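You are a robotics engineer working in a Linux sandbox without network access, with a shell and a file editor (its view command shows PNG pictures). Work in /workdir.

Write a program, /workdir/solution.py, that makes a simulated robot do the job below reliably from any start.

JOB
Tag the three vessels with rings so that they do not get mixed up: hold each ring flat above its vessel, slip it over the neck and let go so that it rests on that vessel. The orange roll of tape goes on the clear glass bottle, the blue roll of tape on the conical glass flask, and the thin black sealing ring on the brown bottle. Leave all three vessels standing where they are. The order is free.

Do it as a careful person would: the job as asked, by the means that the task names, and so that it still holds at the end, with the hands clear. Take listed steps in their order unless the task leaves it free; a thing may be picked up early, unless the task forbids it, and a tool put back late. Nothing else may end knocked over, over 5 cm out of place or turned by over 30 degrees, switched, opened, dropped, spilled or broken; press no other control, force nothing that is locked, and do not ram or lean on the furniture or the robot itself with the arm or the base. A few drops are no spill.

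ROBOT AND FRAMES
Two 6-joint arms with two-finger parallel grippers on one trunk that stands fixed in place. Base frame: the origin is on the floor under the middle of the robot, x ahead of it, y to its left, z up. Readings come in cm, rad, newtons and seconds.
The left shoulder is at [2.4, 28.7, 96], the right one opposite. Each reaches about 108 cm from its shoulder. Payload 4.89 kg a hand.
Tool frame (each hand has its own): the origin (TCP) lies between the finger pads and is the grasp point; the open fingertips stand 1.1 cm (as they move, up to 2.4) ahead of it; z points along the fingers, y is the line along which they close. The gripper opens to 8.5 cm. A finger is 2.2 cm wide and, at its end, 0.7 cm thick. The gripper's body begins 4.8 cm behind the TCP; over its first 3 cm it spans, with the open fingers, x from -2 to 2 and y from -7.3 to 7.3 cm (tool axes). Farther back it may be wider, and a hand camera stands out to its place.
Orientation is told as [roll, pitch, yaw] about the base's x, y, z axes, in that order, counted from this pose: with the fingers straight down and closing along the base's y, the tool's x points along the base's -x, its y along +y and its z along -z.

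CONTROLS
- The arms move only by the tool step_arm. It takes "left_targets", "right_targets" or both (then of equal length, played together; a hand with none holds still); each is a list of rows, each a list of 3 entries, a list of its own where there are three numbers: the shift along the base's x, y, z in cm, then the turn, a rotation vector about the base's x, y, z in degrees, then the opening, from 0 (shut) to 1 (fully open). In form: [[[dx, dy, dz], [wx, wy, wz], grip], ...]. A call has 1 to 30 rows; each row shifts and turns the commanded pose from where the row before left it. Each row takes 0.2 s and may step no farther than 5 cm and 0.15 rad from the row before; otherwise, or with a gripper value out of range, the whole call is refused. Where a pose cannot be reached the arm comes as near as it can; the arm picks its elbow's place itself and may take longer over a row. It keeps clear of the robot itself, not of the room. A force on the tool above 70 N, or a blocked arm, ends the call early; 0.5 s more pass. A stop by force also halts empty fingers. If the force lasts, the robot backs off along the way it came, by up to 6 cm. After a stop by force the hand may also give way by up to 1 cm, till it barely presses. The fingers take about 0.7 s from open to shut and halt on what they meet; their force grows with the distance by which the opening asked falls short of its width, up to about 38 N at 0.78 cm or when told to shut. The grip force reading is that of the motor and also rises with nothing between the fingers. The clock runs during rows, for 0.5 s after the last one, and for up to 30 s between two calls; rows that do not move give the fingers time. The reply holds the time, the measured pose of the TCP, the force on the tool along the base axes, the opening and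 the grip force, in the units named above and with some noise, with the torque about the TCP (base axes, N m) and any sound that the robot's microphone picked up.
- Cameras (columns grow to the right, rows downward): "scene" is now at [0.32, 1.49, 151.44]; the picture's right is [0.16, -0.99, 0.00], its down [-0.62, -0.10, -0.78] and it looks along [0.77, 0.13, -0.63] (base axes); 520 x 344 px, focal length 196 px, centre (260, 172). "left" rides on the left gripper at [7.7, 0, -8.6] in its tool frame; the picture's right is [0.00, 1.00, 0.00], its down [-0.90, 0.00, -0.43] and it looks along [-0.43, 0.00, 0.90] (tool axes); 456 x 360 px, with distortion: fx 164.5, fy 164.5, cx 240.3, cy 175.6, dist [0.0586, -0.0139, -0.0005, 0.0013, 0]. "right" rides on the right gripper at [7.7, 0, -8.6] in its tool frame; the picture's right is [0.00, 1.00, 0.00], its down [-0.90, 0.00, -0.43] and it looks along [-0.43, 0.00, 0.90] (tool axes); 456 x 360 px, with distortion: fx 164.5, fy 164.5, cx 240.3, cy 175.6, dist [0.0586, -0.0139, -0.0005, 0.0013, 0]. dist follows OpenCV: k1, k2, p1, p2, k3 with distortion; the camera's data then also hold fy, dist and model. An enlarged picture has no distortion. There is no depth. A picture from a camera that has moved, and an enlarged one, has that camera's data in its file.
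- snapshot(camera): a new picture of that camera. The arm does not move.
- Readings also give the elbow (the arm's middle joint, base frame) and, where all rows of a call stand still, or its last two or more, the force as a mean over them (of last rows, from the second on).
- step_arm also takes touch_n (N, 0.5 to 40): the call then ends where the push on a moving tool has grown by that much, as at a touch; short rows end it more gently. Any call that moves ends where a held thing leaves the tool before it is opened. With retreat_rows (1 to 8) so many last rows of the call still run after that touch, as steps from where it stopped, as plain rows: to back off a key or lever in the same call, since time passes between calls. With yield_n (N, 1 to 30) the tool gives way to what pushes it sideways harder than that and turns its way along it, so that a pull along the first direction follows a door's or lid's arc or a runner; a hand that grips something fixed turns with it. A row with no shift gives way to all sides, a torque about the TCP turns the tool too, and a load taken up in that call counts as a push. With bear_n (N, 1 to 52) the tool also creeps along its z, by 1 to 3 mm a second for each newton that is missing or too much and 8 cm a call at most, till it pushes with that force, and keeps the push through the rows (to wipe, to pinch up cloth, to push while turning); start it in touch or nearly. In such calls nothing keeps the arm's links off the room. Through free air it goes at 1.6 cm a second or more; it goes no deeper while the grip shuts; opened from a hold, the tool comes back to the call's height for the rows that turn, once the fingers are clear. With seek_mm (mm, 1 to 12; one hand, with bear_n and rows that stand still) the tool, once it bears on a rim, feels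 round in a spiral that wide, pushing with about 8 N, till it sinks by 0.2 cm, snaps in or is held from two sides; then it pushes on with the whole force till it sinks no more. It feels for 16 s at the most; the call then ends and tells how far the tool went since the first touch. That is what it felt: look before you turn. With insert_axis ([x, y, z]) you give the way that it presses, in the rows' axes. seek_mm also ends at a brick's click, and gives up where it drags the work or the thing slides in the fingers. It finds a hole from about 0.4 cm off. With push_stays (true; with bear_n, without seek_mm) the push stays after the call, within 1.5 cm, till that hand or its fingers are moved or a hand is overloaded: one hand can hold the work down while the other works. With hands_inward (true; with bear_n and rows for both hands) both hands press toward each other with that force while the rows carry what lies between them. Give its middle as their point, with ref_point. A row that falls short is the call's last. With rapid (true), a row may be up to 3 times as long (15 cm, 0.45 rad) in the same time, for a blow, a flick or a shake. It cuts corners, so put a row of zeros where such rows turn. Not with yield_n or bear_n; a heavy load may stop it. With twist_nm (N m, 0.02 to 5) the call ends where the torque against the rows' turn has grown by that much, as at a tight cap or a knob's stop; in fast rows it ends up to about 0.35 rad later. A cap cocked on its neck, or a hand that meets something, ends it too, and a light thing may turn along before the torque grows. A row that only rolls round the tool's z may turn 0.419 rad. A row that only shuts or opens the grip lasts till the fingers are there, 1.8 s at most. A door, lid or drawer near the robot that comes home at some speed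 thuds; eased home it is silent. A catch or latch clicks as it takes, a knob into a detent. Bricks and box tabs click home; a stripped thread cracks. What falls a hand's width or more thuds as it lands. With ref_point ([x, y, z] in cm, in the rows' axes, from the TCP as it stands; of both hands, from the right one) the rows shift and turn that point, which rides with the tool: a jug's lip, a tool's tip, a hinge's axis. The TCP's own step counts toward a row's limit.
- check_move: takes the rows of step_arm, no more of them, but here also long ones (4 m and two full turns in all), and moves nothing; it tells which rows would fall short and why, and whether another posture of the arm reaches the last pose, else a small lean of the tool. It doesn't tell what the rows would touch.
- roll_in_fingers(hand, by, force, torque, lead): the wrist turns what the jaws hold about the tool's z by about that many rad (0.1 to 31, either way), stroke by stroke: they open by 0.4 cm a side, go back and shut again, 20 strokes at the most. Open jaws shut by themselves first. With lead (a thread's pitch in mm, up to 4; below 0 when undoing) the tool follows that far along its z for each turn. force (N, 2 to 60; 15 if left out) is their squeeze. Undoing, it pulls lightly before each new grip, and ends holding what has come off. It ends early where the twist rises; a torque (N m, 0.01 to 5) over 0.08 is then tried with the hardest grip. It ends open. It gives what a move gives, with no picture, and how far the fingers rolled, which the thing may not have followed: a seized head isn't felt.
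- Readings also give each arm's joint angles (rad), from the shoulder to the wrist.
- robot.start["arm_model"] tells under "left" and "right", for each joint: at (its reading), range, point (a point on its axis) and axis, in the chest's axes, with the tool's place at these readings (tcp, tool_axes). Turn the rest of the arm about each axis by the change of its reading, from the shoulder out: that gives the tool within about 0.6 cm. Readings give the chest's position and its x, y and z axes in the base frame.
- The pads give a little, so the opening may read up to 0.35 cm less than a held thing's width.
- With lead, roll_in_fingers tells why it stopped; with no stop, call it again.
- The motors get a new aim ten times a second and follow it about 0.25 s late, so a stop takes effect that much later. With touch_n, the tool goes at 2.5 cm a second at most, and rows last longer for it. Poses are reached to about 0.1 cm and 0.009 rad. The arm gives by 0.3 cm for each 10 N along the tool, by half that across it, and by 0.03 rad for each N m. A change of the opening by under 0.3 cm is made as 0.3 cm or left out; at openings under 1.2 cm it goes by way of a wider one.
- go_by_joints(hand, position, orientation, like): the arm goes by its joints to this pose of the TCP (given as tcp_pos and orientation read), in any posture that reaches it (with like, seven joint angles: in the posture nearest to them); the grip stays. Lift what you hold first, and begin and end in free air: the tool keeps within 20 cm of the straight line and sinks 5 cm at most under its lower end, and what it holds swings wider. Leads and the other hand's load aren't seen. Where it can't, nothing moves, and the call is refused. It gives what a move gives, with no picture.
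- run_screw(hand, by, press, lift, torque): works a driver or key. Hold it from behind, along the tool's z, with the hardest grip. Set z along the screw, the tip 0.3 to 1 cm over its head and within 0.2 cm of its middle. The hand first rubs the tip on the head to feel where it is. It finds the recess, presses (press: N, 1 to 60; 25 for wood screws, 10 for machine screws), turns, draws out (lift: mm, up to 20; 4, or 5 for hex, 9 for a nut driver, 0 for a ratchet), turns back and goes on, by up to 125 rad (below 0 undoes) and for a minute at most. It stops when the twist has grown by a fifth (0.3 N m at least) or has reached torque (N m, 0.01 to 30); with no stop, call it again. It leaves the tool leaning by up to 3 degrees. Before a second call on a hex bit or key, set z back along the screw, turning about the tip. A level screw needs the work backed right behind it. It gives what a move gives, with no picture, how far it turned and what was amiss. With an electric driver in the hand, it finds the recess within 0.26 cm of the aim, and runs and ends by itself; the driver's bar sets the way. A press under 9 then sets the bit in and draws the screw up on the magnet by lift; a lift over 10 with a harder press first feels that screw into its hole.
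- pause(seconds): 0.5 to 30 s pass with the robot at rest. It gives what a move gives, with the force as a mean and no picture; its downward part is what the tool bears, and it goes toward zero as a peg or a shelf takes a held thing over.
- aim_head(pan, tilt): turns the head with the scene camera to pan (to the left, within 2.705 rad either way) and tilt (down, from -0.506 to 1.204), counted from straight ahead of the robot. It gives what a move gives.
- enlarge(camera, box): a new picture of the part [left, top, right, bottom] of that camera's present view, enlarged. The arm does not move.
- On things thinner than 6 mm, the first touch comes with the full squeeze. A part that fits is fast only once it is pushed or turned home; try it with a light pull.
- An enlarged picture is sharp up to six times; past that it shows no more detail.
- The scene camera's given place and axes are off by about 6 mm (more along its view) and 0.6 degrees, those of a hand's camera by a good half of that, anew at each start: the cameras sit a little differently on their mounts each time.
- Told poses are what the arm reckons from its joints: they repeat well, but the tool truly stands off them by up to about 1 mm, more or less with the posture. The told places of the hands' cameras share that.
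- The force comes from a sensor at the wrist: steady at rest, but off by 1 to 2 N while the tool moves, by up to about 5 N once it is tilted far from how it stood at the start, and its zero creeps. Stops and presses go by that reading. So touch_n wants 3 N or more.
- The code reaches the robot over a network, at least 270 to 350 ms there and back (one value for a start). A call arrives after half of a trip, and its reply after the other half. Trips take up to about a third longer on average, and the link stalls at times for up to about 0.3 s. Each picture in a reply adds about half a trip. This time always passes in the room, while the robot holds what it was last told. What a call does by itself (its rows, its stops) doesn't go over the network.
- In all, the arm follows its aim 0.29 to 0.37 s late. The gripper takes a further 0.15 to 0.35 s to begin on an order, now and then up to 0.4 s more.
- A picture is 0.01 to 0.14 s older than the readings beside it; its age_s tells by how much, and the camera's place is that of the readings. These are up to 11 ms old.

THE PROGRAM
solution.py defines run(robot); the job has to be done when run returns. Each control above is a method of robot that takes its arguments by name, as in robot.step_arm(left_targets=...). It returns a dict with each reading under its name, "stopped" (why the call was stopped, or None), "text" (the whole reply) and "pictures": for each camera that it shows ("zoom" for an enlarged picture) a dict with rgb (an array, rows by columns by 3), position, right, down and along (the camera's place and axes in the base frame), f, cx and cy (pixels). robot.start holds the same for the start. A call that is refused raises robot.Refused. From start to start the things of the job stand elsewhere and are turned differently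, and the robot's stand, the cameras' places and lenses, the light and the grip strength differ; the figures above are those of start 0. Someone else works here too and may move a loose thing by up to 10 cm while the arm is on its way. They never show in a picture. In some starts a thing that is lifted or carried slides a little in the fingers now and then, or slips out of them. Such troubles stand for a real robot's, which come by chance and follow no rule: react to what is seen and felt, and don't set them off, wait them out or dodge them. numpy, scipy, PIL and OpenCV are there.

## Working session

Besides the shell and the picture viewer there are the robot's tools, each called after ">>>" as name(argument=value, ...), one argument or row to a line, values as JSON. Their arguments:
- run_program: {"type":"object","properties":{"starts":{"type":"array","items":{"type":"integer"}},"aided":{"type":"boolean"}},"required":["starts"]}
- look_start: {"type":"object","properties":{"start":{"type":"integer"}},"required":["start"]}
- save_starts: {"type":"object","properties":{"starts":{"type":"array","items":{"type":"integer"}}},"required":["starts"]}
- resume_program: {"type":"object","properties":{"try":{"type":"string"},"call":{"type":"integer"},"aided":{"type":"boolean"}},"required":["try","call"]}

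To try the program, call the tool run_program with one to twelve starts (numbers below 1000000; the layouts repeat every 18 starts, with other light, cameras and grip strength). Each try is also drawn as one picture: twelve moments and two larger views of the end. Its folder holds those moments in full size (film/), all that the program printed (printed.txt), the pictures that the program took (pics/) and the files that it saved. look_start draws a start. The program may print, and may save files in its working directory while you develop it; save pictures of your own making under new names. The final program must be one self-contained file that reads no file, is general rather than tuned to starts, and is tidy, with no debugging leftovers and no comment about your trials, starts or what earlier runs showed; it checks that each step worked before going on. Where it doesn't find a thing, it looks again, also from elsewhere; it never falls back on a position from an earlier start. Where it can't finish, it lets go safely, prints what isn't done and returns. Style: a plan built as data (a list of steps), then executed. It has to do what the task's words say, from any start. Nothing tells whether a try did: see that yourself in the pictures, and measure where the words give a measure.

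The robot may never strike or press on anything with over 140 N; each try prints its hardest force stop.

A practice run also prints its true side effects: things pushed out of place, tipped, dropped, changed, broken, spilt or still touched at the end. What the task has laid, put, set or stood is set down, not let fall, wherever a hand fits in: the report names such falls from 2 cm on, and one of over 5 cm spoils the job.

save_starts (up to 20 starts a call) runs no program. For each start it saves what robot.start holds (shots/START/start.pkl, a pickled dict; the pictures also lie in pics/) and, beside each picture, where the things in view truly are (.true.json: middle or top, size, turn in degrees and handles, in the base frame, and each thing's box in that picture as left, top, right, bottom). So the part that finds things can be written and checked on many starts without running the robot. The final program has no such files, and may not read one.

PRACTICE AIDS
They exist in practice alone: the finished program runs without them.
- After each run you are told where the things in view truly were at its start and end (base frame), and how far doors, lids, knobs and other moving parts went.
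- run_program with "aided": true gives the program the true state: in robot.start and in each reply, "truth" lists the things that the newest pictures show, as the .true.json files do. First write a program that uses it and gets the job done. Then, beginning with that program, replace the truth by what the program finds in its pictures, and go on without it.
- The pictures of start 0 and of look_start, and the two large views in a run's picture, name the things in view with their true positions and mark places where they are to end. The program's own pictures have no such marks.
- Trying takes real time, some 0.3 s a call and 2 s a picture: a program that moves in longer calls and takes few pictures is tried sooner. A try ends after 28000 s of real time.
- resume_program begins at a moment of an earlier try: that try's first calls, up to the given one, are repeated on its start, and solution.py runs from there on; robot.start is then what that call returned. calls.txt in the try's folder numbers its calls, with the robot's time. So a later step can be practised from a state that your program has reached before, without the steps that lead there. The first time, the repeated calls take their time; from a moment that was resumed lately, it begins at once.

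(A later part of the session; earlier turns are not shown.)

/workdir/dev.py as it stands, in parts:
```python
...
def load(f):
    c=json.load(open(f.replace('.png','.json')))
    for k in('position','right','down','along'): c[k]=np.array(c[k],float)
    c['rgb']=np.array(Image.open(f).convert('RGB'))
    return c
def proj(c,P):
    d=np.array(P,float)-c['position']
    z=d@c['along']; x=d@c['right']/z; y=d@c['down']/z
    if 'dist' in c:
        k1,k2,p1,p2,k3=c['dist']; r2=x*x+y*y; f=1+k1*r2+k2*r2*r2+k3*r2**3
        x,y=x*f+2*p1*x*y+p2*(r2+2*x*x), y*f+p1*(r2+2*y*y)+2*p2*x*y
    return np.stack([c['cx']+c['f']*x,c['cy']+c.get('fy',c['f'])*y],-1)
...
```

View /tmp/m.png

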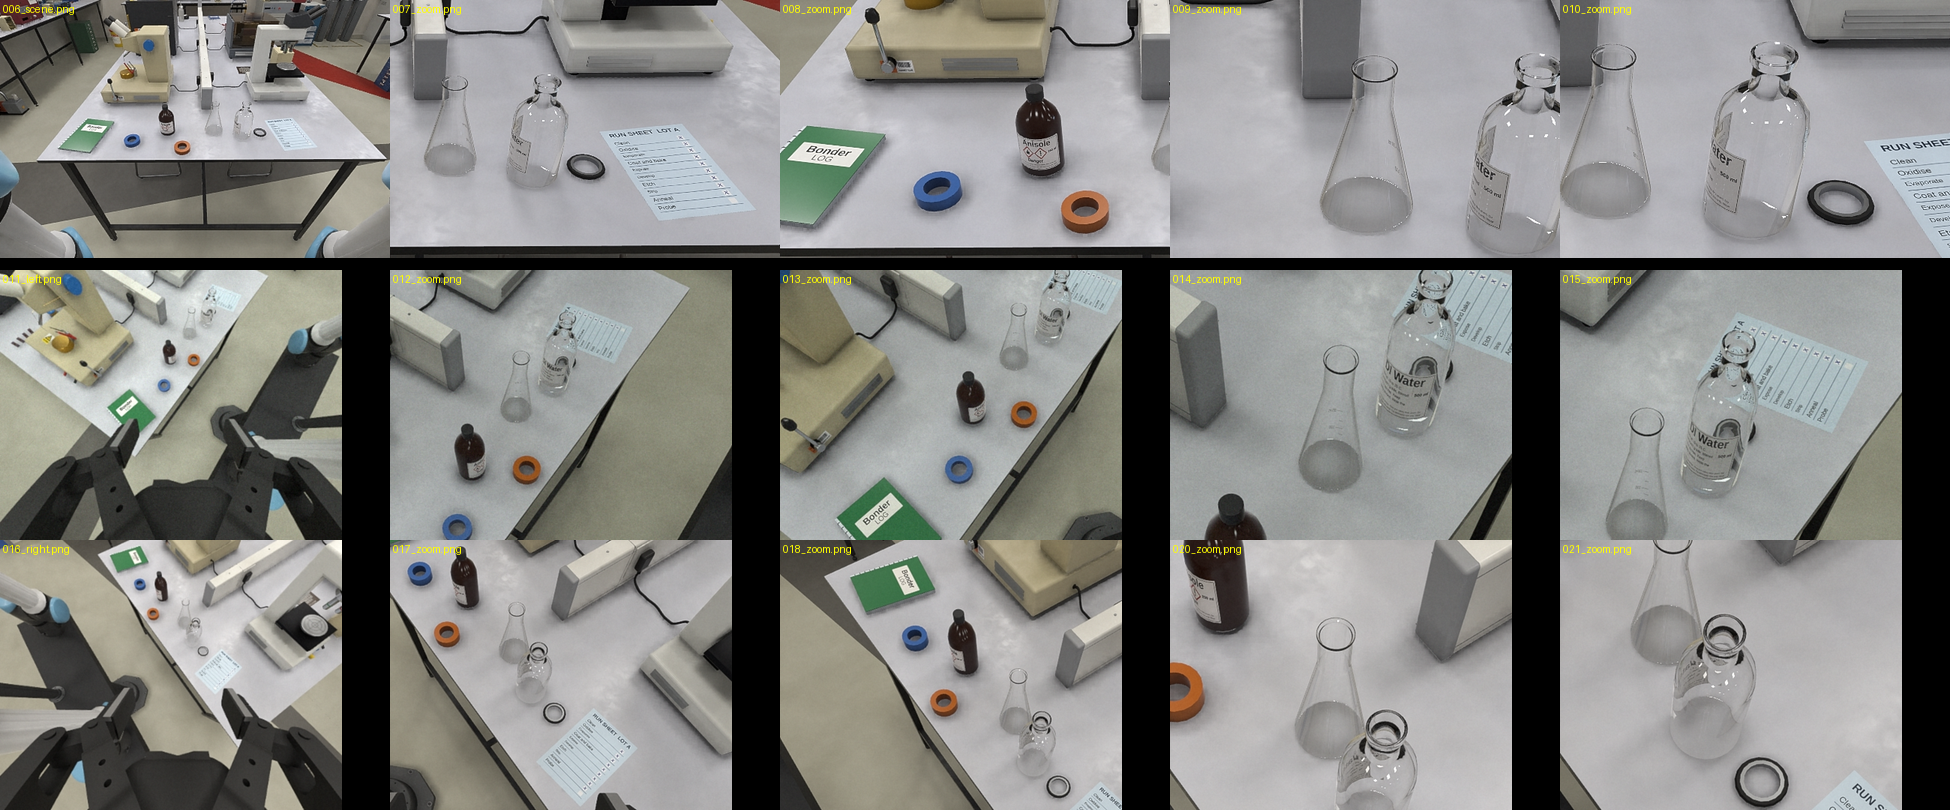

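>>> run_program(
  starts=[20,21,22,23,24,25,26,27],
  aided=true,
)

```text
start 20: the program ran to its end; ended at 22 s after 18 calls; force stops 0; side effects: none; picture: runs/013_start20/film.png
truly, at the start (base frame, cm): polyimide tape middle [62.4, -6.4, 90.9], turned -145.0 degrees; di water bottle middle [80.4, -32.6, 98.4], turned 27.0 degrees; blue cleanroom tape middle [65.1, 12.6, 90.9], turned 159.0 degrees; conical flask middle [77.5, 6.6, 97.2], turned -164.0 degrees; vacuum centring ring middle [61.1, -16.4, 90.3], turned -40.0 degrees; anisole bottle middle [63.1, 27.4, 97.2], turned 5.0 degrees
truly, at the end (base frame, cm): polyimide tape middle [62.4, -6.4, 90.9], turned -145.0 degrees; di water bottle middle [80.4, -32.6, 98.4], turned 27.0 degrees; blue cleanroom tape middle [65.1, 12.6, 90.9], turned 159.0 degrees; conical flask middle [77.5, 6.6, 97.2], turned -164.0 degrees; vacuum centring ring middle [61.1, -16.4, 90.3], turned -40.0 degrees; anisole bottle middle [63.1, 27.4, 97.2], turned 5.0 degrees
home 7.4 [43.96, 43.95, 142.07] [-0.005, 0.702, 2.181] F [0.3, 0.4, 0.4] T [-0.03, 0.1, -0.05] gap 8.53 0.1 q6 1.208 []
home 13.6 [44.04, -44.05, 142.0] [0.002, 0.7, -2.18] F [-0.7, -1.2, -0.5] T [0.17, -0.1, 0.03] gap 8.53 0.0 q6 1.206 []

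start 21: the program ran to its end; ended at 20 s after 18 calls; force stops 0; side effects: none; picture: runs/013_start21/film.png
truly, at the start (base frame, cm): polyimide tape middle [62.9, 10.2, 90.9], turned 108.0 degrees; di water bottle middle [73.8, -12.2, 98.4], turned -58.0 degrees; blue cleanroom tape middle [62.9, 20.3, 90.9], turned -174.0 degrees; conical flask middle [75.5, 1.7, 97.2], turned -117.0 degrees; vacuum centring ring middle [69.2, -31.7, 90.3], turned -104.0 degrees; anisole bottle middle [72.5, 23.9, 97.2], turned 104.0 degrees
truly, at the end (base frame, cm): polyimide tape middle [62.9, 10.2, 90.9], turned 108.0 degrees; di water bottle middle [73.8, -12.2, 98.4], turned -58.0 degrees; blue cleanroom tape middle [62.9, 20.3, 90.9], turned -174.0 degrees; conical flask middle [75.5, 1.7, 97.2], turned -117.0 degrees; vacuum centring ring middle [69.2, -31.7, 90.3], turned -104.0 degrees; anisole bottle middle [72.5, 23.9, 97.2], turned 104.0 degrees
home 7.1 [43.99, 44.01, 142.01] [-0.005, 0.695, 2.18] F [-1.2, -0.3, -0.2] T [0.0, -0.1, 0.05] gap 8.52 0.1 q6 1.213 []
home 13.1 [44.0, -43.99, 142.06] [0.0, 0.696, -2.18] F [-0.4, 0.9, -0.9] T [-0.04, -0.16, -0.03] gap 8.52 0.2 q6 1.21 []

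start 22: the program ran to its end; ended at 21 s after 18 calls; force stops 0; side effects: none; picture: runs/013_start22/film.png
truly, at the start (base frame, cm): polyimide tape middle [59.8, -4.5, 90.9], turned -71.0 degrees; di water bottle middle [76.2, -26.3, 98.4], turned -5.0 degrees; blue cleanroom tape middle [80.2, 22.2, 90.9], turned 141.0 degrees; conical flask middle [63.0, -21.4, 97.2], turned 3.0 degrees; vacuum centring ring middle [68.1, 4.2, 90.3], turned -89.0 degrees; anisole bottle middle [76.9, 6.2, 97.2], turned 11.0 degrees; run sheet of lot A middle [71.0, -42.0, 90.0], its own corners [[59.6, -36.2, 90.0], [61.6, -50.8, 90.0], [82.4, -47.9, 90.1], [80.4, -33.2, 90.0]], 100% lying open
truly, at the end (base frame, cm): polyimide tape middle [59.8, -4.5, 90.9], turned -71.0 degrees; di water bottle middle [76.2, -26.3, 98.4], turned -5.0 degrees; blue cleanroom tape middle [80.2, 22.2, 90.9], turned 141.0 degrees; conical flask middle [63.0, -21.4, 97.2], turned 3.0 degrees; vacuum centring ring middle [68.1, 4.2, 90.3], turned -89.0 degrees; anisole bottle middle [76.9, 6.2, 97.2], turned 11.0 degrees
home 7.1 [43.96, 44.01, 142.06] [-0.004, 0.698, 2.183] F [-0.8, 0.0, 1.6] T [0.1, 0.0, 0.06] gap 8.51 0.0 q6 1.211 []
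home 12.8 [44.04, -43.98, 142.05] [-0.002, 0.698, -2.182] F [0.7, -1.6, -0.6] T [0.23, 0.01, 0.11] gap 8.51 0.1 q6 1.21 []

start 23: the program ran to its end; ended at 21 s after 18 calls; force stops 0; side effects: none; picture: runs/013_start23/film.png
truly, at the start (base frame, cm): polyimide tape middle [64.5, -8.8, 90.9], turned -17.0 degrees; di water bottle middle [80.5, -23.9, 98.4], turned -85.0 degrees; blue cleanroom tape middle [61.6, 2.6, 90.9], turned 106.0 degrees; conical flask middle [81.7, -9.5, 97.2], turned 3.0 degrees; vacuum centring ring middle [59.4, -23.9, 90.3], turned -168.0 degrees; anisole bottle middle [79.7, 7.7, 97.2], turned 50.0 degrees; run sheet of lot A middle [71.0, -47.0, 90.0], its own corners [[59.6, -41.1, 90.0], [61.6, -55.8, 90.0], [82.4, -52.9, 90.1], [80.4, -38.2, 90.0]], 100% lying open
truly, at the end (base frame, cm): polyimide tape middle [64.5, -8.8, 90.9], turned -17.0 degrees; di water bottle middle [80.5, -23.9, 98.4], turned -85.0 degrees; blue cleanroom tape middle [61.6, 2.6, 90.9], turned 106.0 degrees; conical flask middle [81.7, -9.5, 97.2], turned 3.0 degrees; vacuum centring ring middle [59.4, -23.9, 90.3], turned -168.0 degrees; anisole bottle middle [79.7, 7.7, 97.2], turned 50.0 degrees
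home 7.7 [44.02, 44.04, 142.13] [-0.007, 0.7, 2.18] F [-0.5, -1.6, -0.1] T [0.16, -0.14, 0.07] gap 8.5 0.0 q6 1.21 []
home 13.4 [43.97, -44.05, 142.02] [0.009, 0.698, -2.18] F [-2.8, 1.9, 3.6] T [-0.46, -0.06, -0.27] gap 8.5 0.0 q6 1.211 []

start 24: the program ran to its end; ended at 21 s after 18 calls; force stops 0; side effects: none; picture: runs/013_start24/film.png
truly, at the start (base frame, cm): polyimide tape middle [71.7, -13.5, 90.9], turned 129.0 degrees; di water bottle middle [81.5, -33.8, 98.4], turned 83.0 degrees; blue cleanroom tape middle [60.5, 16.5, 90.9], turned -43.0 degrees; conical flask middle [59.2, -11.8, 97.2], turned -145.0 degrees; vacuum centring ring middle [66.2, -30.4, 90.3], turned 153.0 degrees; anisole bottle middle [73.9, 7.1, 97.2], turned -150.0 degrees
truly, at the end (base frame, cm): polyimide tape middle [71.7, -13.5, 90.9], turned 129.0 degrees; di water bottle middle [81.5, -33.8, 98.4], turned 83.0 degrees; blue cleanroom tape middle [60.5, 16.5, 90.9], turned -43.0 degrees; conical flask middle [59.2, -11.8, 97.2], turned -145.0 degrees; vacuum centring ring middle [66.2, -30.4, 90.3], turned 153.0 degrees; anisole bottle middle [73.9, 7.1, 97.2], turned -150.0 degrees
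home 7.4 [43.99, 43.94, 141.97] [-0.007, 0.699, 2.178] F [-0.3, -1.8, 0.7] T [0.29, -0.02, 0.07] gap 8.5 0.0 q6 1.208 []
home 13.2 [44.09, -43.96, 142.0] [0.006, 0.698, -2.176] F [1.3, -1.0, 0.7] T [0.15, 0.13, 0.2] gap 8.5 0.0 q6 1.21 []

start 25: the program ran to its end; ended at 20 s after 18 calls; force stops 0; side effects: none; picture: runs/013_start25/film.png
truly, at the start (base frame, cm): polyimide tape middle [81.0, -11.7, 90.9], turned -77.0 degrees; di water bottle middle [78.0, -24.1, 98.4], turned 66.0 degrees; blue cleanroom tape middle [59.0, 10.2, 90.9], turned -18.0 degrees; conical flask middle [62.6, -17.0, 97.2], turned -94.0 degrees; vacuum centring ring middle [66.2, -26.8, 90.3], turned -82.0 degrees; anisole bottle middle [73.9, 12.7, 97.2], turned 153.0 degrees
truly, at the end (base frame, cm): polyimide tape middle [81.0, -11.7, 90.9], turned -77.0 degrees; di water bottle middle [78.0, -24.1, 98.4], turned 66.0 degrees; blue cleanroom tape middle [59.0, 10.2, 90.9], turned -18.0 degrees; conical flask middle [62.6, -17.0, 97.2], turned -94.0 degrees; vacuum centring ring middle [66.2, -26.8, 90.3], turned -82.0 degrees; anisole bottle middle [73.9, 12.7, 97.2], turned 153.0 degrees
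home 7.4 [43.98, 43.99, 141.98] [-0.007, 0.698, 2.173] F [0.6, -1.0, -0.2] T [0.13, 0.07, -0.06] gap 8.53 0.0 q6 1.203 []
home 13.2 [44.06, -43.97, 141.98] [0.005, 0.698, -2.182] F [0.5, 0.1, 0.6] T [-0.05, 0.08, 0.06] gap 8.53 0.0 q6 1.213 []

start 26: the program ran to its end; ended at 21 s after 18 calls; force stops 0; side effects: none; picture: runs/013_start26/film.png
truly, at the start (base frame, cm): polyimide tape middle [58.8, -1.5, 90.9], turned 100.0 degrees; di water bottle middle [75.8, -31.4, 98.4], turned -169.0 degrees; blue cleanroom tape middle [66.5, 24.2, 90.9], turned -175.0 degrees; conical flask middle [72.0, -11.5, 97.2], turned 160.0 degrees; vacuum centring ring middle [61.7, -15.3, 90.3], turned -169.0 degrees; anisole bottle middle [61.4, 12.4, 97.2], turned -106.0 degrees
truly, at the end (base frame, cm): polyimide tape middle [58.8, -1.5, 90.9], turned 100.0 degrees; di water bottle middle [75.8, -31.4, 98.4], turned -169.0 degrees; blue cleanroom tape middle [66.5, 24.2, 90.9], turned -175.0 degrees; conical flask middle [72.0, -11.5, 97.2], turned 160.0 degrees; vacuum centring ring middle [61.7, -15.3, 90.3], turned -169.0 degrees; anisole bottle middle [61.4, 12.4, 97.2], turned -106.0 degrees
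home 7.5 [43.95, 44.04, 142.03] [0.0, 0.698, 2.182] F [-0.7, 2.7, -1.1] T [-0.38, -0.13, -0.07] gap 8.52 0.0 q6 1.206 []
home 13.3 [44.03, -43.91, 142.02] [0.004, 0.702, -2.183] F [1.3, -0.2, 0.4] T [-0.07, 0.21, 0.11] gap 8.52 0.1 q6 1.213 []

start 27: the program ran to its end; ended at 20 s after 18 calls; force stops 0; side effects: none; picture: runs/013_start27/film.png
truly, at the start (base frame, cm): polyimide tape middle [70.6, 12.5, 90.9], turned 128.0 degrees; di water bottle middle [70.0, -37.2, 98.4], turned 22.0 degrees; blue cleanroom tape middle [61.5, 32.9, 90.9], turned -165.0 degrees; conical flask middle [79.2, -25.1, 97.2], turned 80.0 degrees; vacuum centring ring middle [61.9, -21.7, 90.3], turned 105.0 degrees; anisole bottle middle [72.9, 24.9, 97.2], turned -72.0 degrees
truly, at the end (base frame, cm): polyimide tape middle [70.6, 12.5, 90.9], turned 128.0 degrees; di water bottle middle [70.0, -37.2, 98.4], turned 22.0 degrees; blue cleanroom tape middle [61.5, 32.9, 90.9], turned -165.0 degrees; conical flask middle [79.2, -25.1, 97.2], turned 80.0 degrees; vacuum centring ring middle [61.9, -21.7, 90.3], turned 105.0 degrees; anisole bottle middle [72.9, 24.9, 97.2], turned -72.0 degrees
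home 7.2 [43.97, 43.95, 142.05] [-0.005, 0.7, 2.178] F [0.3, 0.4, 0.8] T [-0.02, 0.11, -0.06] gap 8.51 0.1 q6 1.208 []
home 12.9 [44.06, -44.03, 142.06] [0.002, 0.696, -2.183] F [0.7, 0.8, 0.8] T [-0.1, 0.09, 0.01] gap 8.51 0.1 q6 1.216 []
```

>>> run_program(
  starts=[28,29,30,31,32,33,34,35],
  aided=true,
)

```text
start 28: the program ran to its end; ended at 21 s after 18 calls; force stops 0; side effects: none; picture: runs/014_start28/film.png
truly, at the start (base frame, cm): polyimide tape middle [65.7, 20.8, 90.9], turned -93.0 degrees; di water bottle middle [70.7, -27.2, 98.4], turned -22.0 degrees; blue cleanroom tape middle [80.9, 21.1, 90.9], turned -127.0 degrees; conical flask middle [75.6, -12.7, 97.2], turned -69.0 degrees; vacuum centring ring middle [81.6, -2.0, 90.3], turned -101.0 degrees; anisole bottle middle [62.7, 6.2, 97.2], turned 61.0 degrees
truly, at the end (base frame, cm): polyimide tape middle [65.7, 20.8, 90.9], turned -93.0 degrees; di water bottle middle [70.7, -27.2, 98.4], turned -22.0 degrees; blue cleanroom tape middle [80.9, 21.1, 90.9], turned -127.0 degrees; conical flask middle [75.6, -12.7, 97.2], turned -69.0 degrees; vacuum centring ring middle [81.6, -2.0, 90.3], turned -101.0 degrees; anisole bottle middle [62.7, 6.2, 97.2], turned 61.0 degrees
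home 7.3 [44.02, 43.97, 142.04] [-0.004, 0.698, 2.181] F [-0.5, -1.9, 0.2] T [0.28, -0.04, 0.16] gap 8.51 0.0 q6 1.211 []
home 13.1 [44.0, -44.03, 142.01] [-0.002, 0.7, -2.18] F [-1.6, -0.9, -1.1] T [0.21, -0.3, -0.03] gap 8.51 0.1 q6 1.206 []

start 29: the program ran to its end; ended at 20 s after 18 calls; force stops 0; side effects: none; picture: runs/014_start29/film.png
truly, at the start (base frame, cm): polyimide tape middle [74.1, -2.1, 90.9], turned -64.0 degrees; di water bottle middle [68.9, -14.9, 98.4], turned -6.0 degrees; blue cleanroom tape middle [68.8, 12.3, 90.9], turned -121.0 degrees; conical flask middle [84.8, -27.9, 97.2], turned -135.0 degrees; vacuum centring ring middle [71.4, -33.5, 90.3], turned -50.0 degrees; anisole bottle middle [85.0, -4.3, 97.2], turned 55.0 degrees
truly, at the end (base frame, cm): polyimide tape middle [74.1, -2.1, 90.9], turned -64.0 degrees; di water bottle middle [68.9, -14.9, 98.4], turned -6.0 degrees; blue cleanroom tape middle [68.8, 12.3, 90.9], turned -121.0 degrees; conical flask middle [84.8, -27.9, 97.2], turned -135.0 degrees; vacuum centring ring middle [71.4, -33.5, 90.3], turned -50.0 degrees; anisole bottle middle [85.0, -4.3, 97.2], turned 55.0 degrees
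home 7.3 [43.92, 43.95, 141.98] [0.002, 0.7, 2.185] F [-1.1, -0.2, -1.1] T [-0.07, -0.15, 0.08] gap 8.52 0.1 q6 1.208 []
home 13.1 [44.01, -44.06, 141.99] [0.003, 0.695, -2.18] F [-0.8, 1.4, -1.6] T [-0.07, -0.21, -0.14] gap 8.52 0.1 q6 1.211 []

start 30: the program ran to its end; ended at 21 s after 18 calls; force stops 0; side effects: none; picture: runs/014_start30/film.png
truly, at the start (base frame, cm): polyimide tape middle [63.2, 15.1, 90.9], turned 94.0 degrees; di water bottle middle [85.9, -32.8, 98.4], turned -142.0 degrees; blue cleanroom tape middle [79.8, 17.2, 90.9], turned 85.0 degrees; conical flask middle [85.3, -7.6, 97.2], turned 141.0 degrees; vacuum centring ring middle [74.3, -10.8, 90.3], turned -62.0 degrees; anisole bottle middle [84.3, 28.6, 97.2], turned -130.0 degrees
truly, at the end (base frame, cm): polyimide tape middle [63.2, 15.1, 90.9], turned 94.0 degrees; di water bottle middle [85.9, -32.8, 98.4], turned -142.0 degrees; blue cleanroom tape middle [79.8, 17.2, 90.9], turned 85.0 degrees; conical flask middle [85.3, -7.6, 97.2], turned 141.0 degrees; vacuum centring ring middle [74.3, -10.8, 90.3], turned -62.0 degrees; anisole bottle middle [84.3, 28.6, 97.2], turned -130.0 degrees
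home 7.0 [44.07, 43.99, 142.03] [-0.005, 0.697, 2.178] F [0.2, 0.0, 0.6] T [0.07, 0.03, -0.06] gap 8.53 0.1 q6 1.213 []
home 12.8 [43.96, -43.94, 142.04] [0.0, 0.7, -2.182] F [-1.6, -0.8, -0.6] T [0.14, -0.19, -0.06] gap 8.53 0.0 q6 1.21 []

start 31: the program ran to its end; ended at 20 s after 18 calls; force stops 0; side effects: none; picture: runs/014_start31/film.png
truly, at the start (base frame, cm): polyimide tape middle [64.3, -7.9, 90.9], turned 80.0 degrees; di water bottle middle [79.8, -20.3, 98.4], turned 155.0 degrees; blue cleanroom tape middle [73.3, 19.3, 90.9], turned -22.0 degrees; conical flask middle [76.9, -7.0, 97.2], turned 161.0 degrees; vacuum centring ring middle [58.1, -34.4, 90.3], turned -126.0 degrees; anisole bottle middle [77.3, 7.2, 97.2], turned -161.0 degrees; run sheet of lot A middle [71.0, -52.0, 90.0], its own corners [[59.6, -46.1, 90.0], [61.6, -60.8, 90.0], [82.4, -57.9, 90.1], [80.4, -43.2, 90.0]], 100% lying open
truly, at the end (base frame, cm): polyimide tape middle [64.3, -7.9, 90.9], turned 80.0 degrees; di water bottle middle [79.8, -20.3, 98.4], turned 155.0 degrees; blue cleanroom tape middle [73.3, 19.3, 90.9], turned -22.0 degrees; conical flask middle [76.9, -7.0, 97.2], turned 161.0 degrees; vacuum centring ring middle [58.1, -34.4, 90.3], turned -126.0 degrees; anisole bottle middle [77.3, 7.2, 97.2], turned -161.0 degrees
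home 7.5 [44.0, 44.02, 141.93] [-0.005, 0.699, 2.183] F [0.7, 1.3, 0.4] T [-0.07, 0.09, -0.18] gap 8.53 0.1 q6 1.213 []
home 13.2 [44.0, -43.96, 142.04] [0.005, 0.7, -2.184] F [0.8, 1.4, 0.3] T [-0.22, 0.12, 0.04] gap 8.53 0.0 q6 1.211 []

start 32: the program ran to its end; ended at 21 s after 18 calls; force stops 0; side effects: none; picture: runs/014_start32/film.png
truly, at the start (base frame, cm): polyimide tape middle [59.5, -16.1, 90.9], turned -136.0 degrees; di water bottle middle [80.7, -36.1, 98.4], turned -155.0 degrees; blue cleanroom tape middle [77.8, 7.8, 90.9], turned 153.0 degrees; conical flask middle [78.7, -13.9, 97.2], turned -7.0 degrees; vacuum centring ring middle [66.5, -39.0, 90.3], turned 114.0 degrees; anisole bottle middle [63.9, -3.9, 97.2], turned -132.0 degrees
truly, at the end (base frame, cm): polyimide tape middle [59.5, -16.1, 90.9], turned -136.0 degrees; di water bottle middle [80.7, -36.1, 98.4], turned -155.0 degrees; blue cleanroom tape middle [77.8, 7.8, 90.9], turned 153.0 degrees; conical flask middle [78.7, -13.9, 97.2], turned -7.0 degrees; vacuum centring ring middle [66.5, -39.0, 90.3], turned 114.0 degrees; anisole bottle middle [63.9, -3.9, 97.2], turned -132.0 degrees
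home 8.1 [43.94, 43.96, 142.07] [-0.007, 0.7, 2.173] F [0.6, -0.7, 0.1] T [0.08, 0.03, 0.0] gap 8.51 0.1 q6 1.201 []
home 13.8 [43.97, -44.07, 142.05] [0.004, 0.7, -2.18] F [-1.4, 0.2, 0.6] T [-0.09, -0.18, -0.09] gap 8.51 0.1 q6 1.204 []

start 33: the program ran to its end; ended at 22 s after 18 calls; force stops 0; side effects: none; picture: runs/014_start33/film.png
truly, at the start (base frame, cm): polyimide tape middle [60.1, 10.5, 90.9], turned 95.0 degrees; di water bottle middle [65.9, -22.5, 98.4], turned -68.0 degrees; blue cleanroom tape middle [78.5, 22.7, 90.9], turned 158.0 degrees; conical flask middle [75.7, -4.0, 97.2], turned 57.0 degrees; vacuum centring ring middle [75.3, -15.7, 90.3], turned -82.0 degrees; anisole bottle middle [79.7, 11.9, 97.2], turned -52.0 degrees
truly, at the end (base frame, cm): polyimide tape middle [60.1, 10.5, 90.9], turned 95.0 degrees; di water bottle middle [65.9, -22.5, 98.4], turned -68.0 degrees; blue cleanroom tape middle [78.5, 22.7, 90.9], turned 158.0 degrees; conical flask middle [75.7, -4.0, 97.2], turned 57.0 degrees; vacuum centring ring middle [75.3, -15.7, 90.3], turned -82.0 degrees; anisole bottle middle [79.7, 11.9, 97.2], turned -52.0 degrees
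home 7.3 [43.93, 43.97, 142.06] [-0.002, 0.698, 2.183] F [-0.7, 0.0, 0.0] T [-0.03, -0.02, 0.1] gap 8.51 0.0 q6 1.21 []
home 13.3 [43.97, -43.94, 142.03] [0.004, 0.698, -2.185] F [-0.9, 0.3, -0.7] T [0.06, -0.14, -0.07] gap 8.51 0.1 q6 1.215 []

start 34: the program ran to its end; ended at 20 s after 18 calls; force stops 0; side effects: none; picture: runs/014_start34/film.png
truly, at the start (base frame, cm): polyimide tape middle [58.3, -0.6, 90.9], turned 77.0 degrees; di water bottle middle [70.4, -32.2, 98.4], turned -81.0 degrees; blue cleanroom tape middle [64.8, 17.3, 90.9], turned -81.0 degrees; conical flask middle [80.2, -2.7, 97.2], turned 57.0 degrees; vacuum centring ring middle [61.9, -19.7, 90.3], turned -30.0 degrees; anisole bottle middle [78.6, 12.9, 97.2], turned 156.0 degrees; run sheet of lot A middle [71.0, -47.0, 90.0], its own corners [[59.6, -41.1, 90.0], [61.6, -55.8, 90.0], [82.4, -52.9, 90.1], [80.4, -38.2, 90.0]], 100% lying open
truly, at the end (base frame, cm): polyimide tape middle [58.3, -0.6, 90.9], turned 77.0 degrees; di water bottle middle [70.4, -32.2, 98.4], turned -81.0 degrees; blue cleanroom tape middle [64.8, 17.3, 90.9], turned -81.0 degrees; conical flask middle [80.2, -2.7, 97.2], turned 57.0 degrees; vacuum centring ring middle [61.9, -19.7, 90.3], turned -30.0 degrees; anisole bottle middle [78.6, 12.9, 97.2], turned 156.0 degrees
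home 7.4 [44.01, 43.98, 142.07] [-0.005, 0.698, 2.18] F [-0.9, -0.1, 1.7] T [0.13, -0.03, 0.05] gap 8.52 0.0 q6 1.21 []
home 13.2 [43.98, -44.0, 142.02] [0.002, 0.698, -2.181] F [0.7, 1.6, -0.3] T [-0.1, 0.14, -0.04] gap 8.52 0.1 q6 1.21 []

start 35: the program ran to its end; ended at 20 s after 18 calls; force stops 0; side effects: none; picture: runs/014_start35/film.png
truly, at the start (base frame, cm): polyimide tape middle [65.7, -9.9, 90.9], turned 70.0 degrees; di water bottle middle [72.7, -21.8, 98.4], turned -162.0 degrees; blue cleanroom tape middle [63.4, 24.1, 90.9], turned 163.0 degrees; conical flask middle [80.6, -6.6, 97.2], turned 56.0 degrees; vacuum centring ring middle [58.8, -21.2, 90.3], turned 80.0 degrees; anisole bottle middle [60.1, 11.1, 97.2], turned 64.0 degrees
truly, at the end (base frame, cm): polyimide tape middle [65.7, -9.9, 90.9], turned 70.0 degrees; di water bottle middle [72.7, -21.8, 98.4], turned -162.0 degrees; blue cleanroom tape middle [63.4, 24.1, 90.9], turned 163.0 degrees; conical flask middle [80.6, -6.6, 97.2], turned 56.0 degrees; vacuum centring ring middle [58.8, -21.2, 90.3], turned 80.0 degrees; anisole bottle middle [60.1, 11.1, 97.2], turned 64.0 degrees
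home 7.2 [44.0, 43.96, 142.04] [0.004, 0.696, 2.182] F [-0.7, -0.7, -0.9] T [-0.01, -0.12, 0.12] gap 8.51 0.1 q6 1.21 []
home 13.2 [44.01, -44.03, 142.03] [0.007, 0.7, -2.178] F [0.3, 0.6, 0.8] T [-0.08, 0.11, 0.02] gap 8.51 0.0 q6 1.204 []
```

```bash
cd /workdir; mkdir -p data; for s in $(seq 18 35); do cp runs/01[234]_start$s/survey.pkl data/s$s.pkl; done; cat > show.py <<'EOF'
import pickle,sys,numpy as np,cv2
def mont(ims,cols,scale=1,out='/tmp/m.png',labels=None):
    ims=[np.asarray(i) for i in ims]; ims=[np.dstack([i]*3) if i.ndim==2 else i for i in ims]
    ims=[np.clip(i,0,255).astype(np.uint8) for i in ims]
    if scale!=1: ims=[cv2.resize(i,None,fx=scale,fy=scale,interpolation=cv2.INTER_AREA if scale<1 else cv2.INTER_CUBIC) for i in ims]
    h=max(i.shape[0] for i in ims); w=max(i.shape[1] for i in ims); W=np.zeros((h*((len(ims)+cols-1)//cols),w*cols,3),np.uint8)
    for k,i in enumerate(ims):
        i=np.ascontiguousarray(i)
        if labels: cv2.putText(i,str(labels[k]),(2,12),0,.42,(255,0,0),1)
        W[k//cols*h:k//cols*h+i.shape[0],k%cols*w:k%cols*w+i.shape[1]]=i
    cv2.imwrite(out,W[...,::-1])
def survey(s):
    d=pickle.load(open(f'/workdir/data/s{s}.pkl','rb'))
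    return {t:c for t,c,_,_ in d},d[-1][2]
EOF
python3 -c "
from show import *
ims=[];L=[]
for s in range(18,36):
    P,T=survey(s); ims.append(P['scene_t0']['rgb']); L.append('%d f%.0f'%(s,P['scene_t0']['f']))
mont(ims,4,.9,labels=L)
print({k:(v['f'],v['rgb'].shape) for k,v in P.items()}); print(T.keys())
for s in range(18,36):
    P,T=survey(s); print(s,[(n[-8:],T[n]['centre'][:2],T[n].get('size')) for n in T if n in('wire bonder','wire bonder bond lever') or 'micro' in n or 'probe' in n][:3])
"
```

```text
{'scene_full': (254.7, (344, 520, 3)), 'scene_t0': (782.3, (344, 520, 3)), 'scene_t1': (783.7, (344, 520, 3)), 'scene_co': (1460.3, (344, 520, 3)), 'scene_di': (1379.7, (344, 520, 3)), 'left_full': (164.5, (360, 456, 3)), 'left_t0': (385.4, (360, 456, 3)), 'left_t1': (358.9, (360, 456, 3)), 'left_co': (778.1, (360, 456, 3)), 'left_di': (757.5, (360, 456, 3)), 'right_full': (164.5, (360, 456, 3)), 'right_t0': (358.6, (360, 456, 3)), 'right_t1': (379.8, (360, 456, 3)), 'right_co': (810.5, (360, 456, 3)), 'right_di': (834.9, (360, 456, 3))}
dict_keys(['polyimide tape', 'di water bottle', 'blue cleanroom tape', 'conical flask', 'vacuum centring ring', 'anisole bottle'])
18 []
19 []
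20 []
21 []
22 []
23 []
24 []
25 []
26 []
27 []
28 []
29 []
30 []
31 []
32 []
33 []
34 []
35 []
```

View /tmp/m.png

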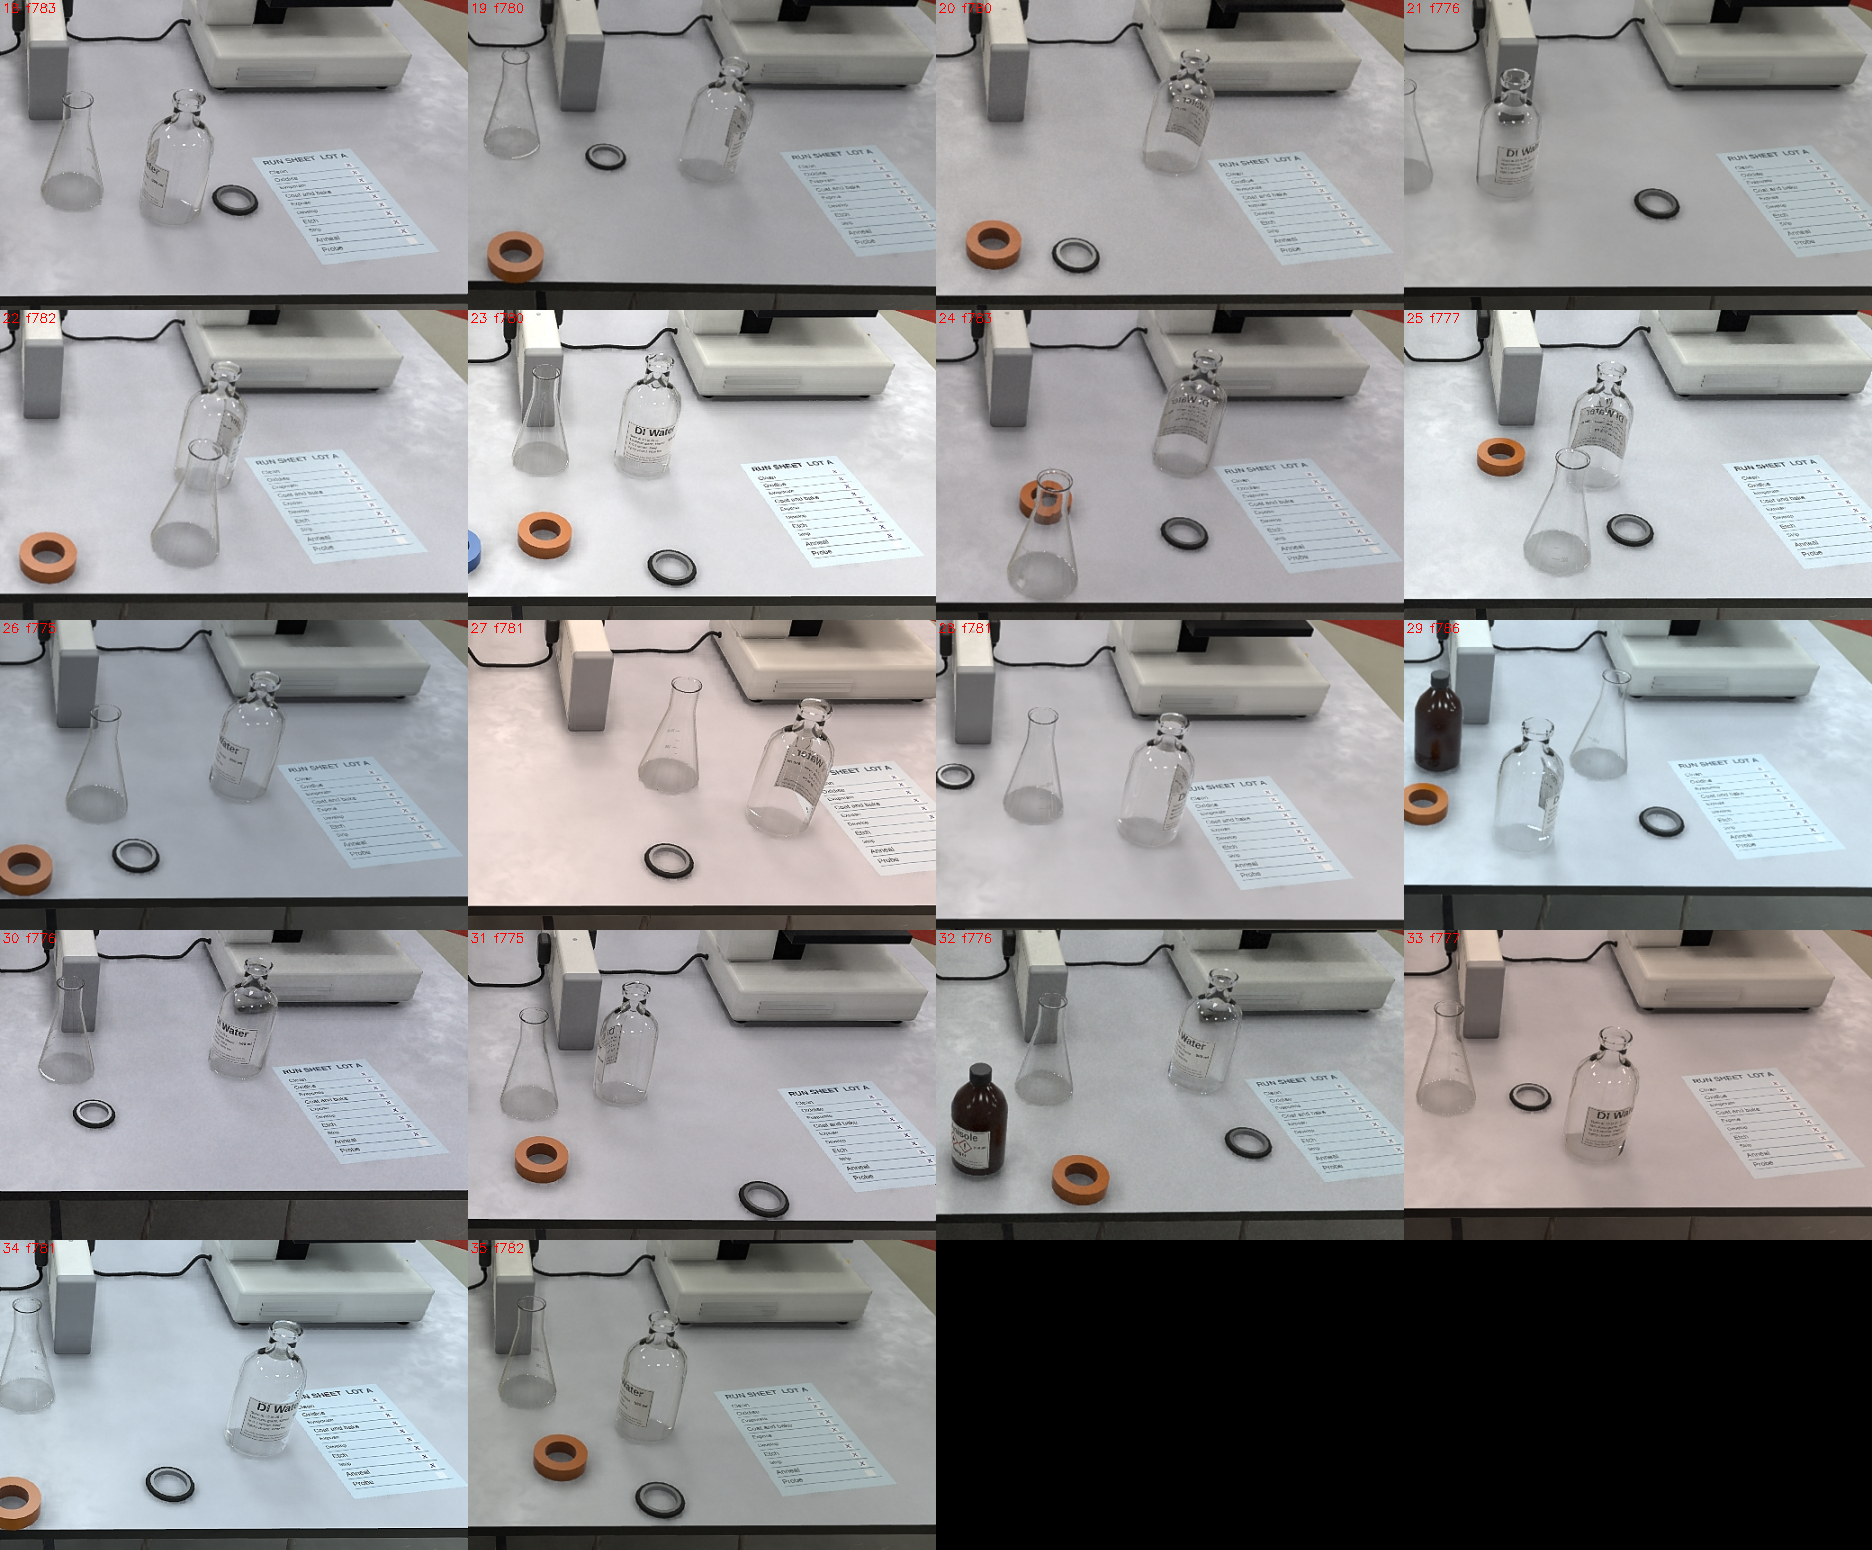

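```bash
cd /workdir; cat > prof.py <<'EOF'
from show import *
from dev import proj
import sys
# rectify on plane about truth and show, to choose marks
def rect(c,xy,z,half,px):
    g=np.arange(-half,half+1e-6,px); X,Y=np.meshgrid(g,g,indexing='ij')
    m=proj(c,np.stack([X+xy[0],Y+xy[1],np.full_like(X,z)],-1)).astype(np.float32)
    return cv2.remap(c['rgb'],m[...,0],m[...,1],cv2.INTER_CUBIC)
ims=[]
for n,z,half in(('conical flask',104.4,4),('conical flask',90.2,6),('di water bottle',106.8,4),('di water bottle',90.2,6),('anisole bottle',104.5,4),('vacuum centring ring',90.5,4)):
  for s in(19,22,30,24):
    P,T=survey(s); C=T[n]['centre']
    for cam in('scene','left','right'):
        ims.append(rect(P[cam+('_t0' if C[1]<-2 else '_t1')],C,z,half,half/70))
mont(ims,12)
EOF
python3 prof.py
```

```text
(no output)
```

View /tmp/m.png

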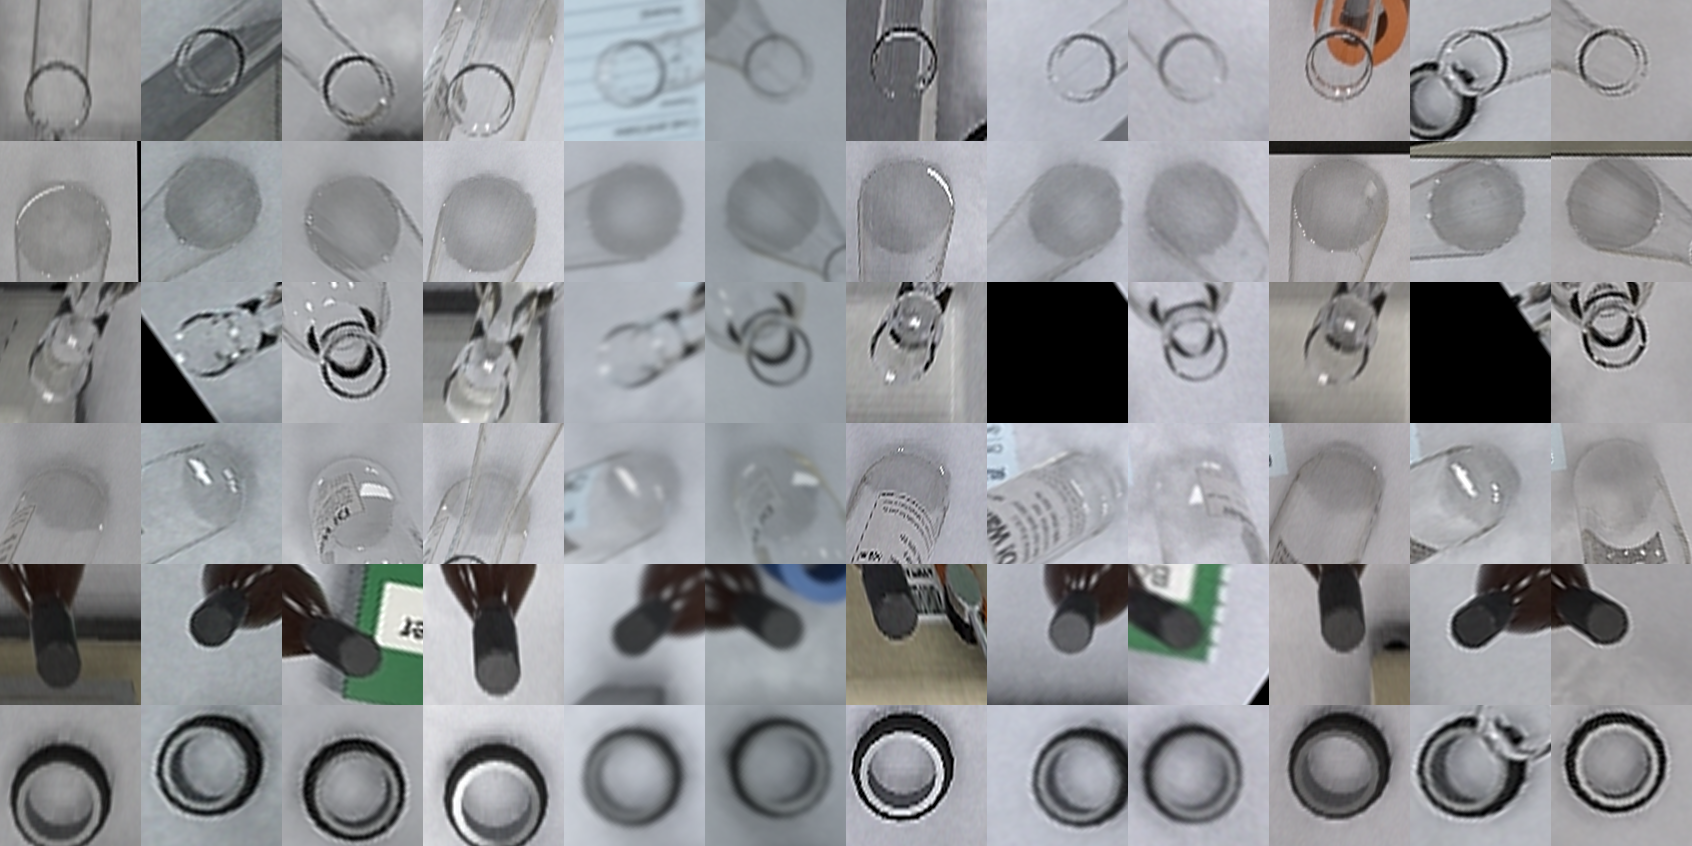

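```bash
cd /workdir; cat > det.py <<'EOF'
import numpy as np,cv2
from dev import proj
PX=.15
XS=np.arange(44,102,PX); YS=np.arange(-58,58,PX)
class View:
    def __init__(s,c):
        s.c=c; I=np.asarray(c['rgb'],np.float32); s.I=I
        s.white=np.percentile(I.reshape(-1,3),75,axis=0)
        B=I/s.white
        s.ch={'grey':np.log(B.mean(2)+.1),'warm':(B[...,0]-B[...,2])/(B.sum(2)+.15)}
        s.cache={}
    def plane(s,ch,z):
        if (ch,z) not in s.cache:
            X,Y=np.meshgrid(XS,YS,indexing='ij'); m=proj(s.c,np.stack([X,Y,np.full_like(X,z)],-1)).astype(np.float32)
            H,W=s.I.shape[:2]; ok=(m[...,0]>1)&(m[...,0]<W-2)&(m[...,1]>1)&(m[...,1]<H-2)
            s.cache[ch,z]=cv2.remap(s.ch[ch],m[...,0],m[...,1],cv2.INTER_CUBIC,borderMode=cv2.BORDER_REPLICATE),ok
        return s.cache[ch,z]
def ringk(r,w=1.0):
    n=int(r/PX+3*w+1); g=np.arange(-n,n+1)*PX; X,Y=np.meshgrid(g,g,indexing='ij'); rr=np.hypot(X,Y)
    K=np.exp(-((rr-r)/(w*PX))**2/2); return (K/K.sum()).astype(np.float32),np.arctan2(Y,X).astype(np.float32)
def mark(v,ch,z,r,kind,eps,sig=.15):
    F,ok=v.plane(ch,90+z); F=cv2.GaussianBlur(F,(0,0),sig/PX); K,a=ringk(r,.7); f=lambda A,B:cv2.filter2D((A*ok).astype(np.float32),-1,B,borderType=cv2.BORDER_CONSTANT)
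    gx,gy=np.gradient(F,PX/sig)
    if kind in(1,-1):
        n=np.sqrt(gx*gx+gy*gy+eps*eps); c,s_=gx/n,gy/n
        return kind*(f(c,K*np.cos(a))+f(s_,K*np.sin(a)))
    if kind==0:
        xx,xy=np.gradient(gx,PX/sig); yy=np.gradient(gy,PX/sig,axis=1)
        d=np.hypot(xx-yy,2*xy)+1e-9; l1=(xx+yy+d)/2; l2=l1-d; m=np.maximum(l1,0)/np.sqrt(l1*l1+l2*l2+eps*eps)/d
        return f(m*(xx-yy),K*np.cos(2*a))+f(m*2*xy,K*np.sin(2*a))
    if kind==2:
        n=gx*gx+gy*gy+eps*eps
        return f((gx*gx-gy*gy)/n,K*np.cos(2*a))+f(2*gx*gy/n,K*np.sin(2*a))
EOF
cat > t_det.py <<'EOF'
from show import *
from det import *
import sys,time
def test(name,marks,seeds=range(18,36)):
    res=[]
    for s in seeds:
        P,T=survey(s); C=T[name]['centre']; X,Y=np.meshgrid(XS,YS,indexing='ij'); D=np.hypot(X-C[0],Y-C[1]); row=[]
        for cam in('scene','left','right'):
            V=[View(P[cam+t]) for t in('_t0','_t1')]
            for m in marks:
                S=np.max([mark(v,*m) for v in V],0); row.append((S[D<2.2].max(),S[D>4].max()))
        res.append(row)
    res=np.array(res).reshape(len(res),3,len(marks),2)
    for i,m in enumerate(marks): print(name[:8],m,' | '.join('%.2f/%.2f f%.2f'%(res[:,k,i,0].mean(),res[:,k,i,0].min(),res[:,k,i,1].mean()) for k in range(3)),flush=True)
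S=range(18,36,2)
test('conical flask',[('grey',14.4,r,0,e) for r,e in((1.6,.01),(1.7,.01),(1.8,.01),(1.7,.004),(1.7,.02))]+[('grey',.2,r,1,e,sg) for r,e,sg in((3.9,.01,.2),(4.05,.01,.2),(4.05,.02,.3),(4.05,.01,.3))],S)
test('di water bottle',[('grey',z,r,0,e) for z,r,e in((16.8,1.65,.01),(16.8,1.75,.01),(16.5,1.75,.01),(16.8,1.85,.01),(15.5,1.5,.01),(15.,1.5,.01))]+[('grey',.2,r,1,e,sg) for r,e,sg in((3.4,.01,.3),(3.7,.01,.3))],S)
EOF
time python3 t_det.py
```

```text
conical  ('grey', 14.4, 1.6, 0, 0.01) 0.44/0.35 f0.65 | 0.56/0.49 f0.61 | 0.64/0.49 f0.56
conical  ('grey', 14.4, 1.7, 0, 0.01) 0.45/0.29 f0.72 | 0.62/0.50 f0.69 | 0.63/0.56 f0.64
conical  ('grey', 14.4, 1.8, 0, 0.01) 0.53/0.22 f0.74 | 0.73/0.63 f0.70 | 0.66/0.47 f0.66
conical  ('grey', 14.4, 1.7, 0, 0.004) 0.46/0.29 f0.73 | 0.65/0.50 f0.70 | 0.66/0.59 f0.65
conical  ('grey', 14.4, 1.7, 0, 0.02) 0.44/0.28 f0.71 | 0.58/0.49 f0.67 | 0.58/0.49 f0.62
conical  ('grey', 0.2, 3.9, 1, 0.01, 0.2) 0.78/0.63 f0.89 | 0.90/0.69 f0.97 | 0.87/0.69 f0.94
conical  ('grey', 0.2, 4.05, 1, 0.01, 0.2) 0.85/0.61 f0.90 | 0.92/0.70 f0.96 | 0.88/0.68 f0.93
conical  ('grey', 0.2, 4.05, 1, 0.02, 0.3) 0.85/0.60 f0.94 | 0.90/0.70 f0.96 | 0.85/0.62 f0.94
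conical  ('grey', 0.2, 4.05, 1, 0.01, 0.3) 0.91/0.65 f0.96 | 0.95/0.75 f0.98 | 0.91/0.68 f0.97
di water ('grey', 16.8, 1.65, 0, 0.01) 0.38/0.33 f0.70 | 0.26/0.00 f0.74 | 0.63/0.56 f0.67
di water ('grey', 16.8, 1.75, 0, 0.01) 0.38/0.27 f0.71 | 0.25/0.00 f0.74 | 0.60/0.54 f0.67
di water ('grey', 16.5, 1.75, 0, 0.01) 0.37/0.27 f0.71 | 0.26/0.00 f0.74 | 0.60/0.51 f0.68
di water ('grey', 16.8, 1.85, 0, 0.01) 0.34/0.26 f0.74 | 0.16/0.00 f0.79 | 0.39/0.32 f0.77
di water ('grey', 15.5, 1.5, 0, 0.01) 0.28/0.21 f0.58 | 0.22/0.00 f0.56 | 0.46/0.42 f0.61
di water ('grey', 15.0, 1.5, 0, 0.01) 0.27/0.21 f0.56 | 0.24/0.04 f0.56 | 0.48/0.43 f0.60
di water ('grey', 0.2, 3.4, 1, 0.01, 0.3) 0.74/0.61 f0.99 | 0.72/0.54 f0.99 | 0.66/0.48 f0.99
di water ('grey', 0.2, 3.7, 1, 0.01, 0.3) 0.73/0.63 f0.98 | 0.72/0.58 f0.98 | 0.60/0.52 f0.97
real	0m29.947s
user	0m27.993s
sys	0m1.901s
```

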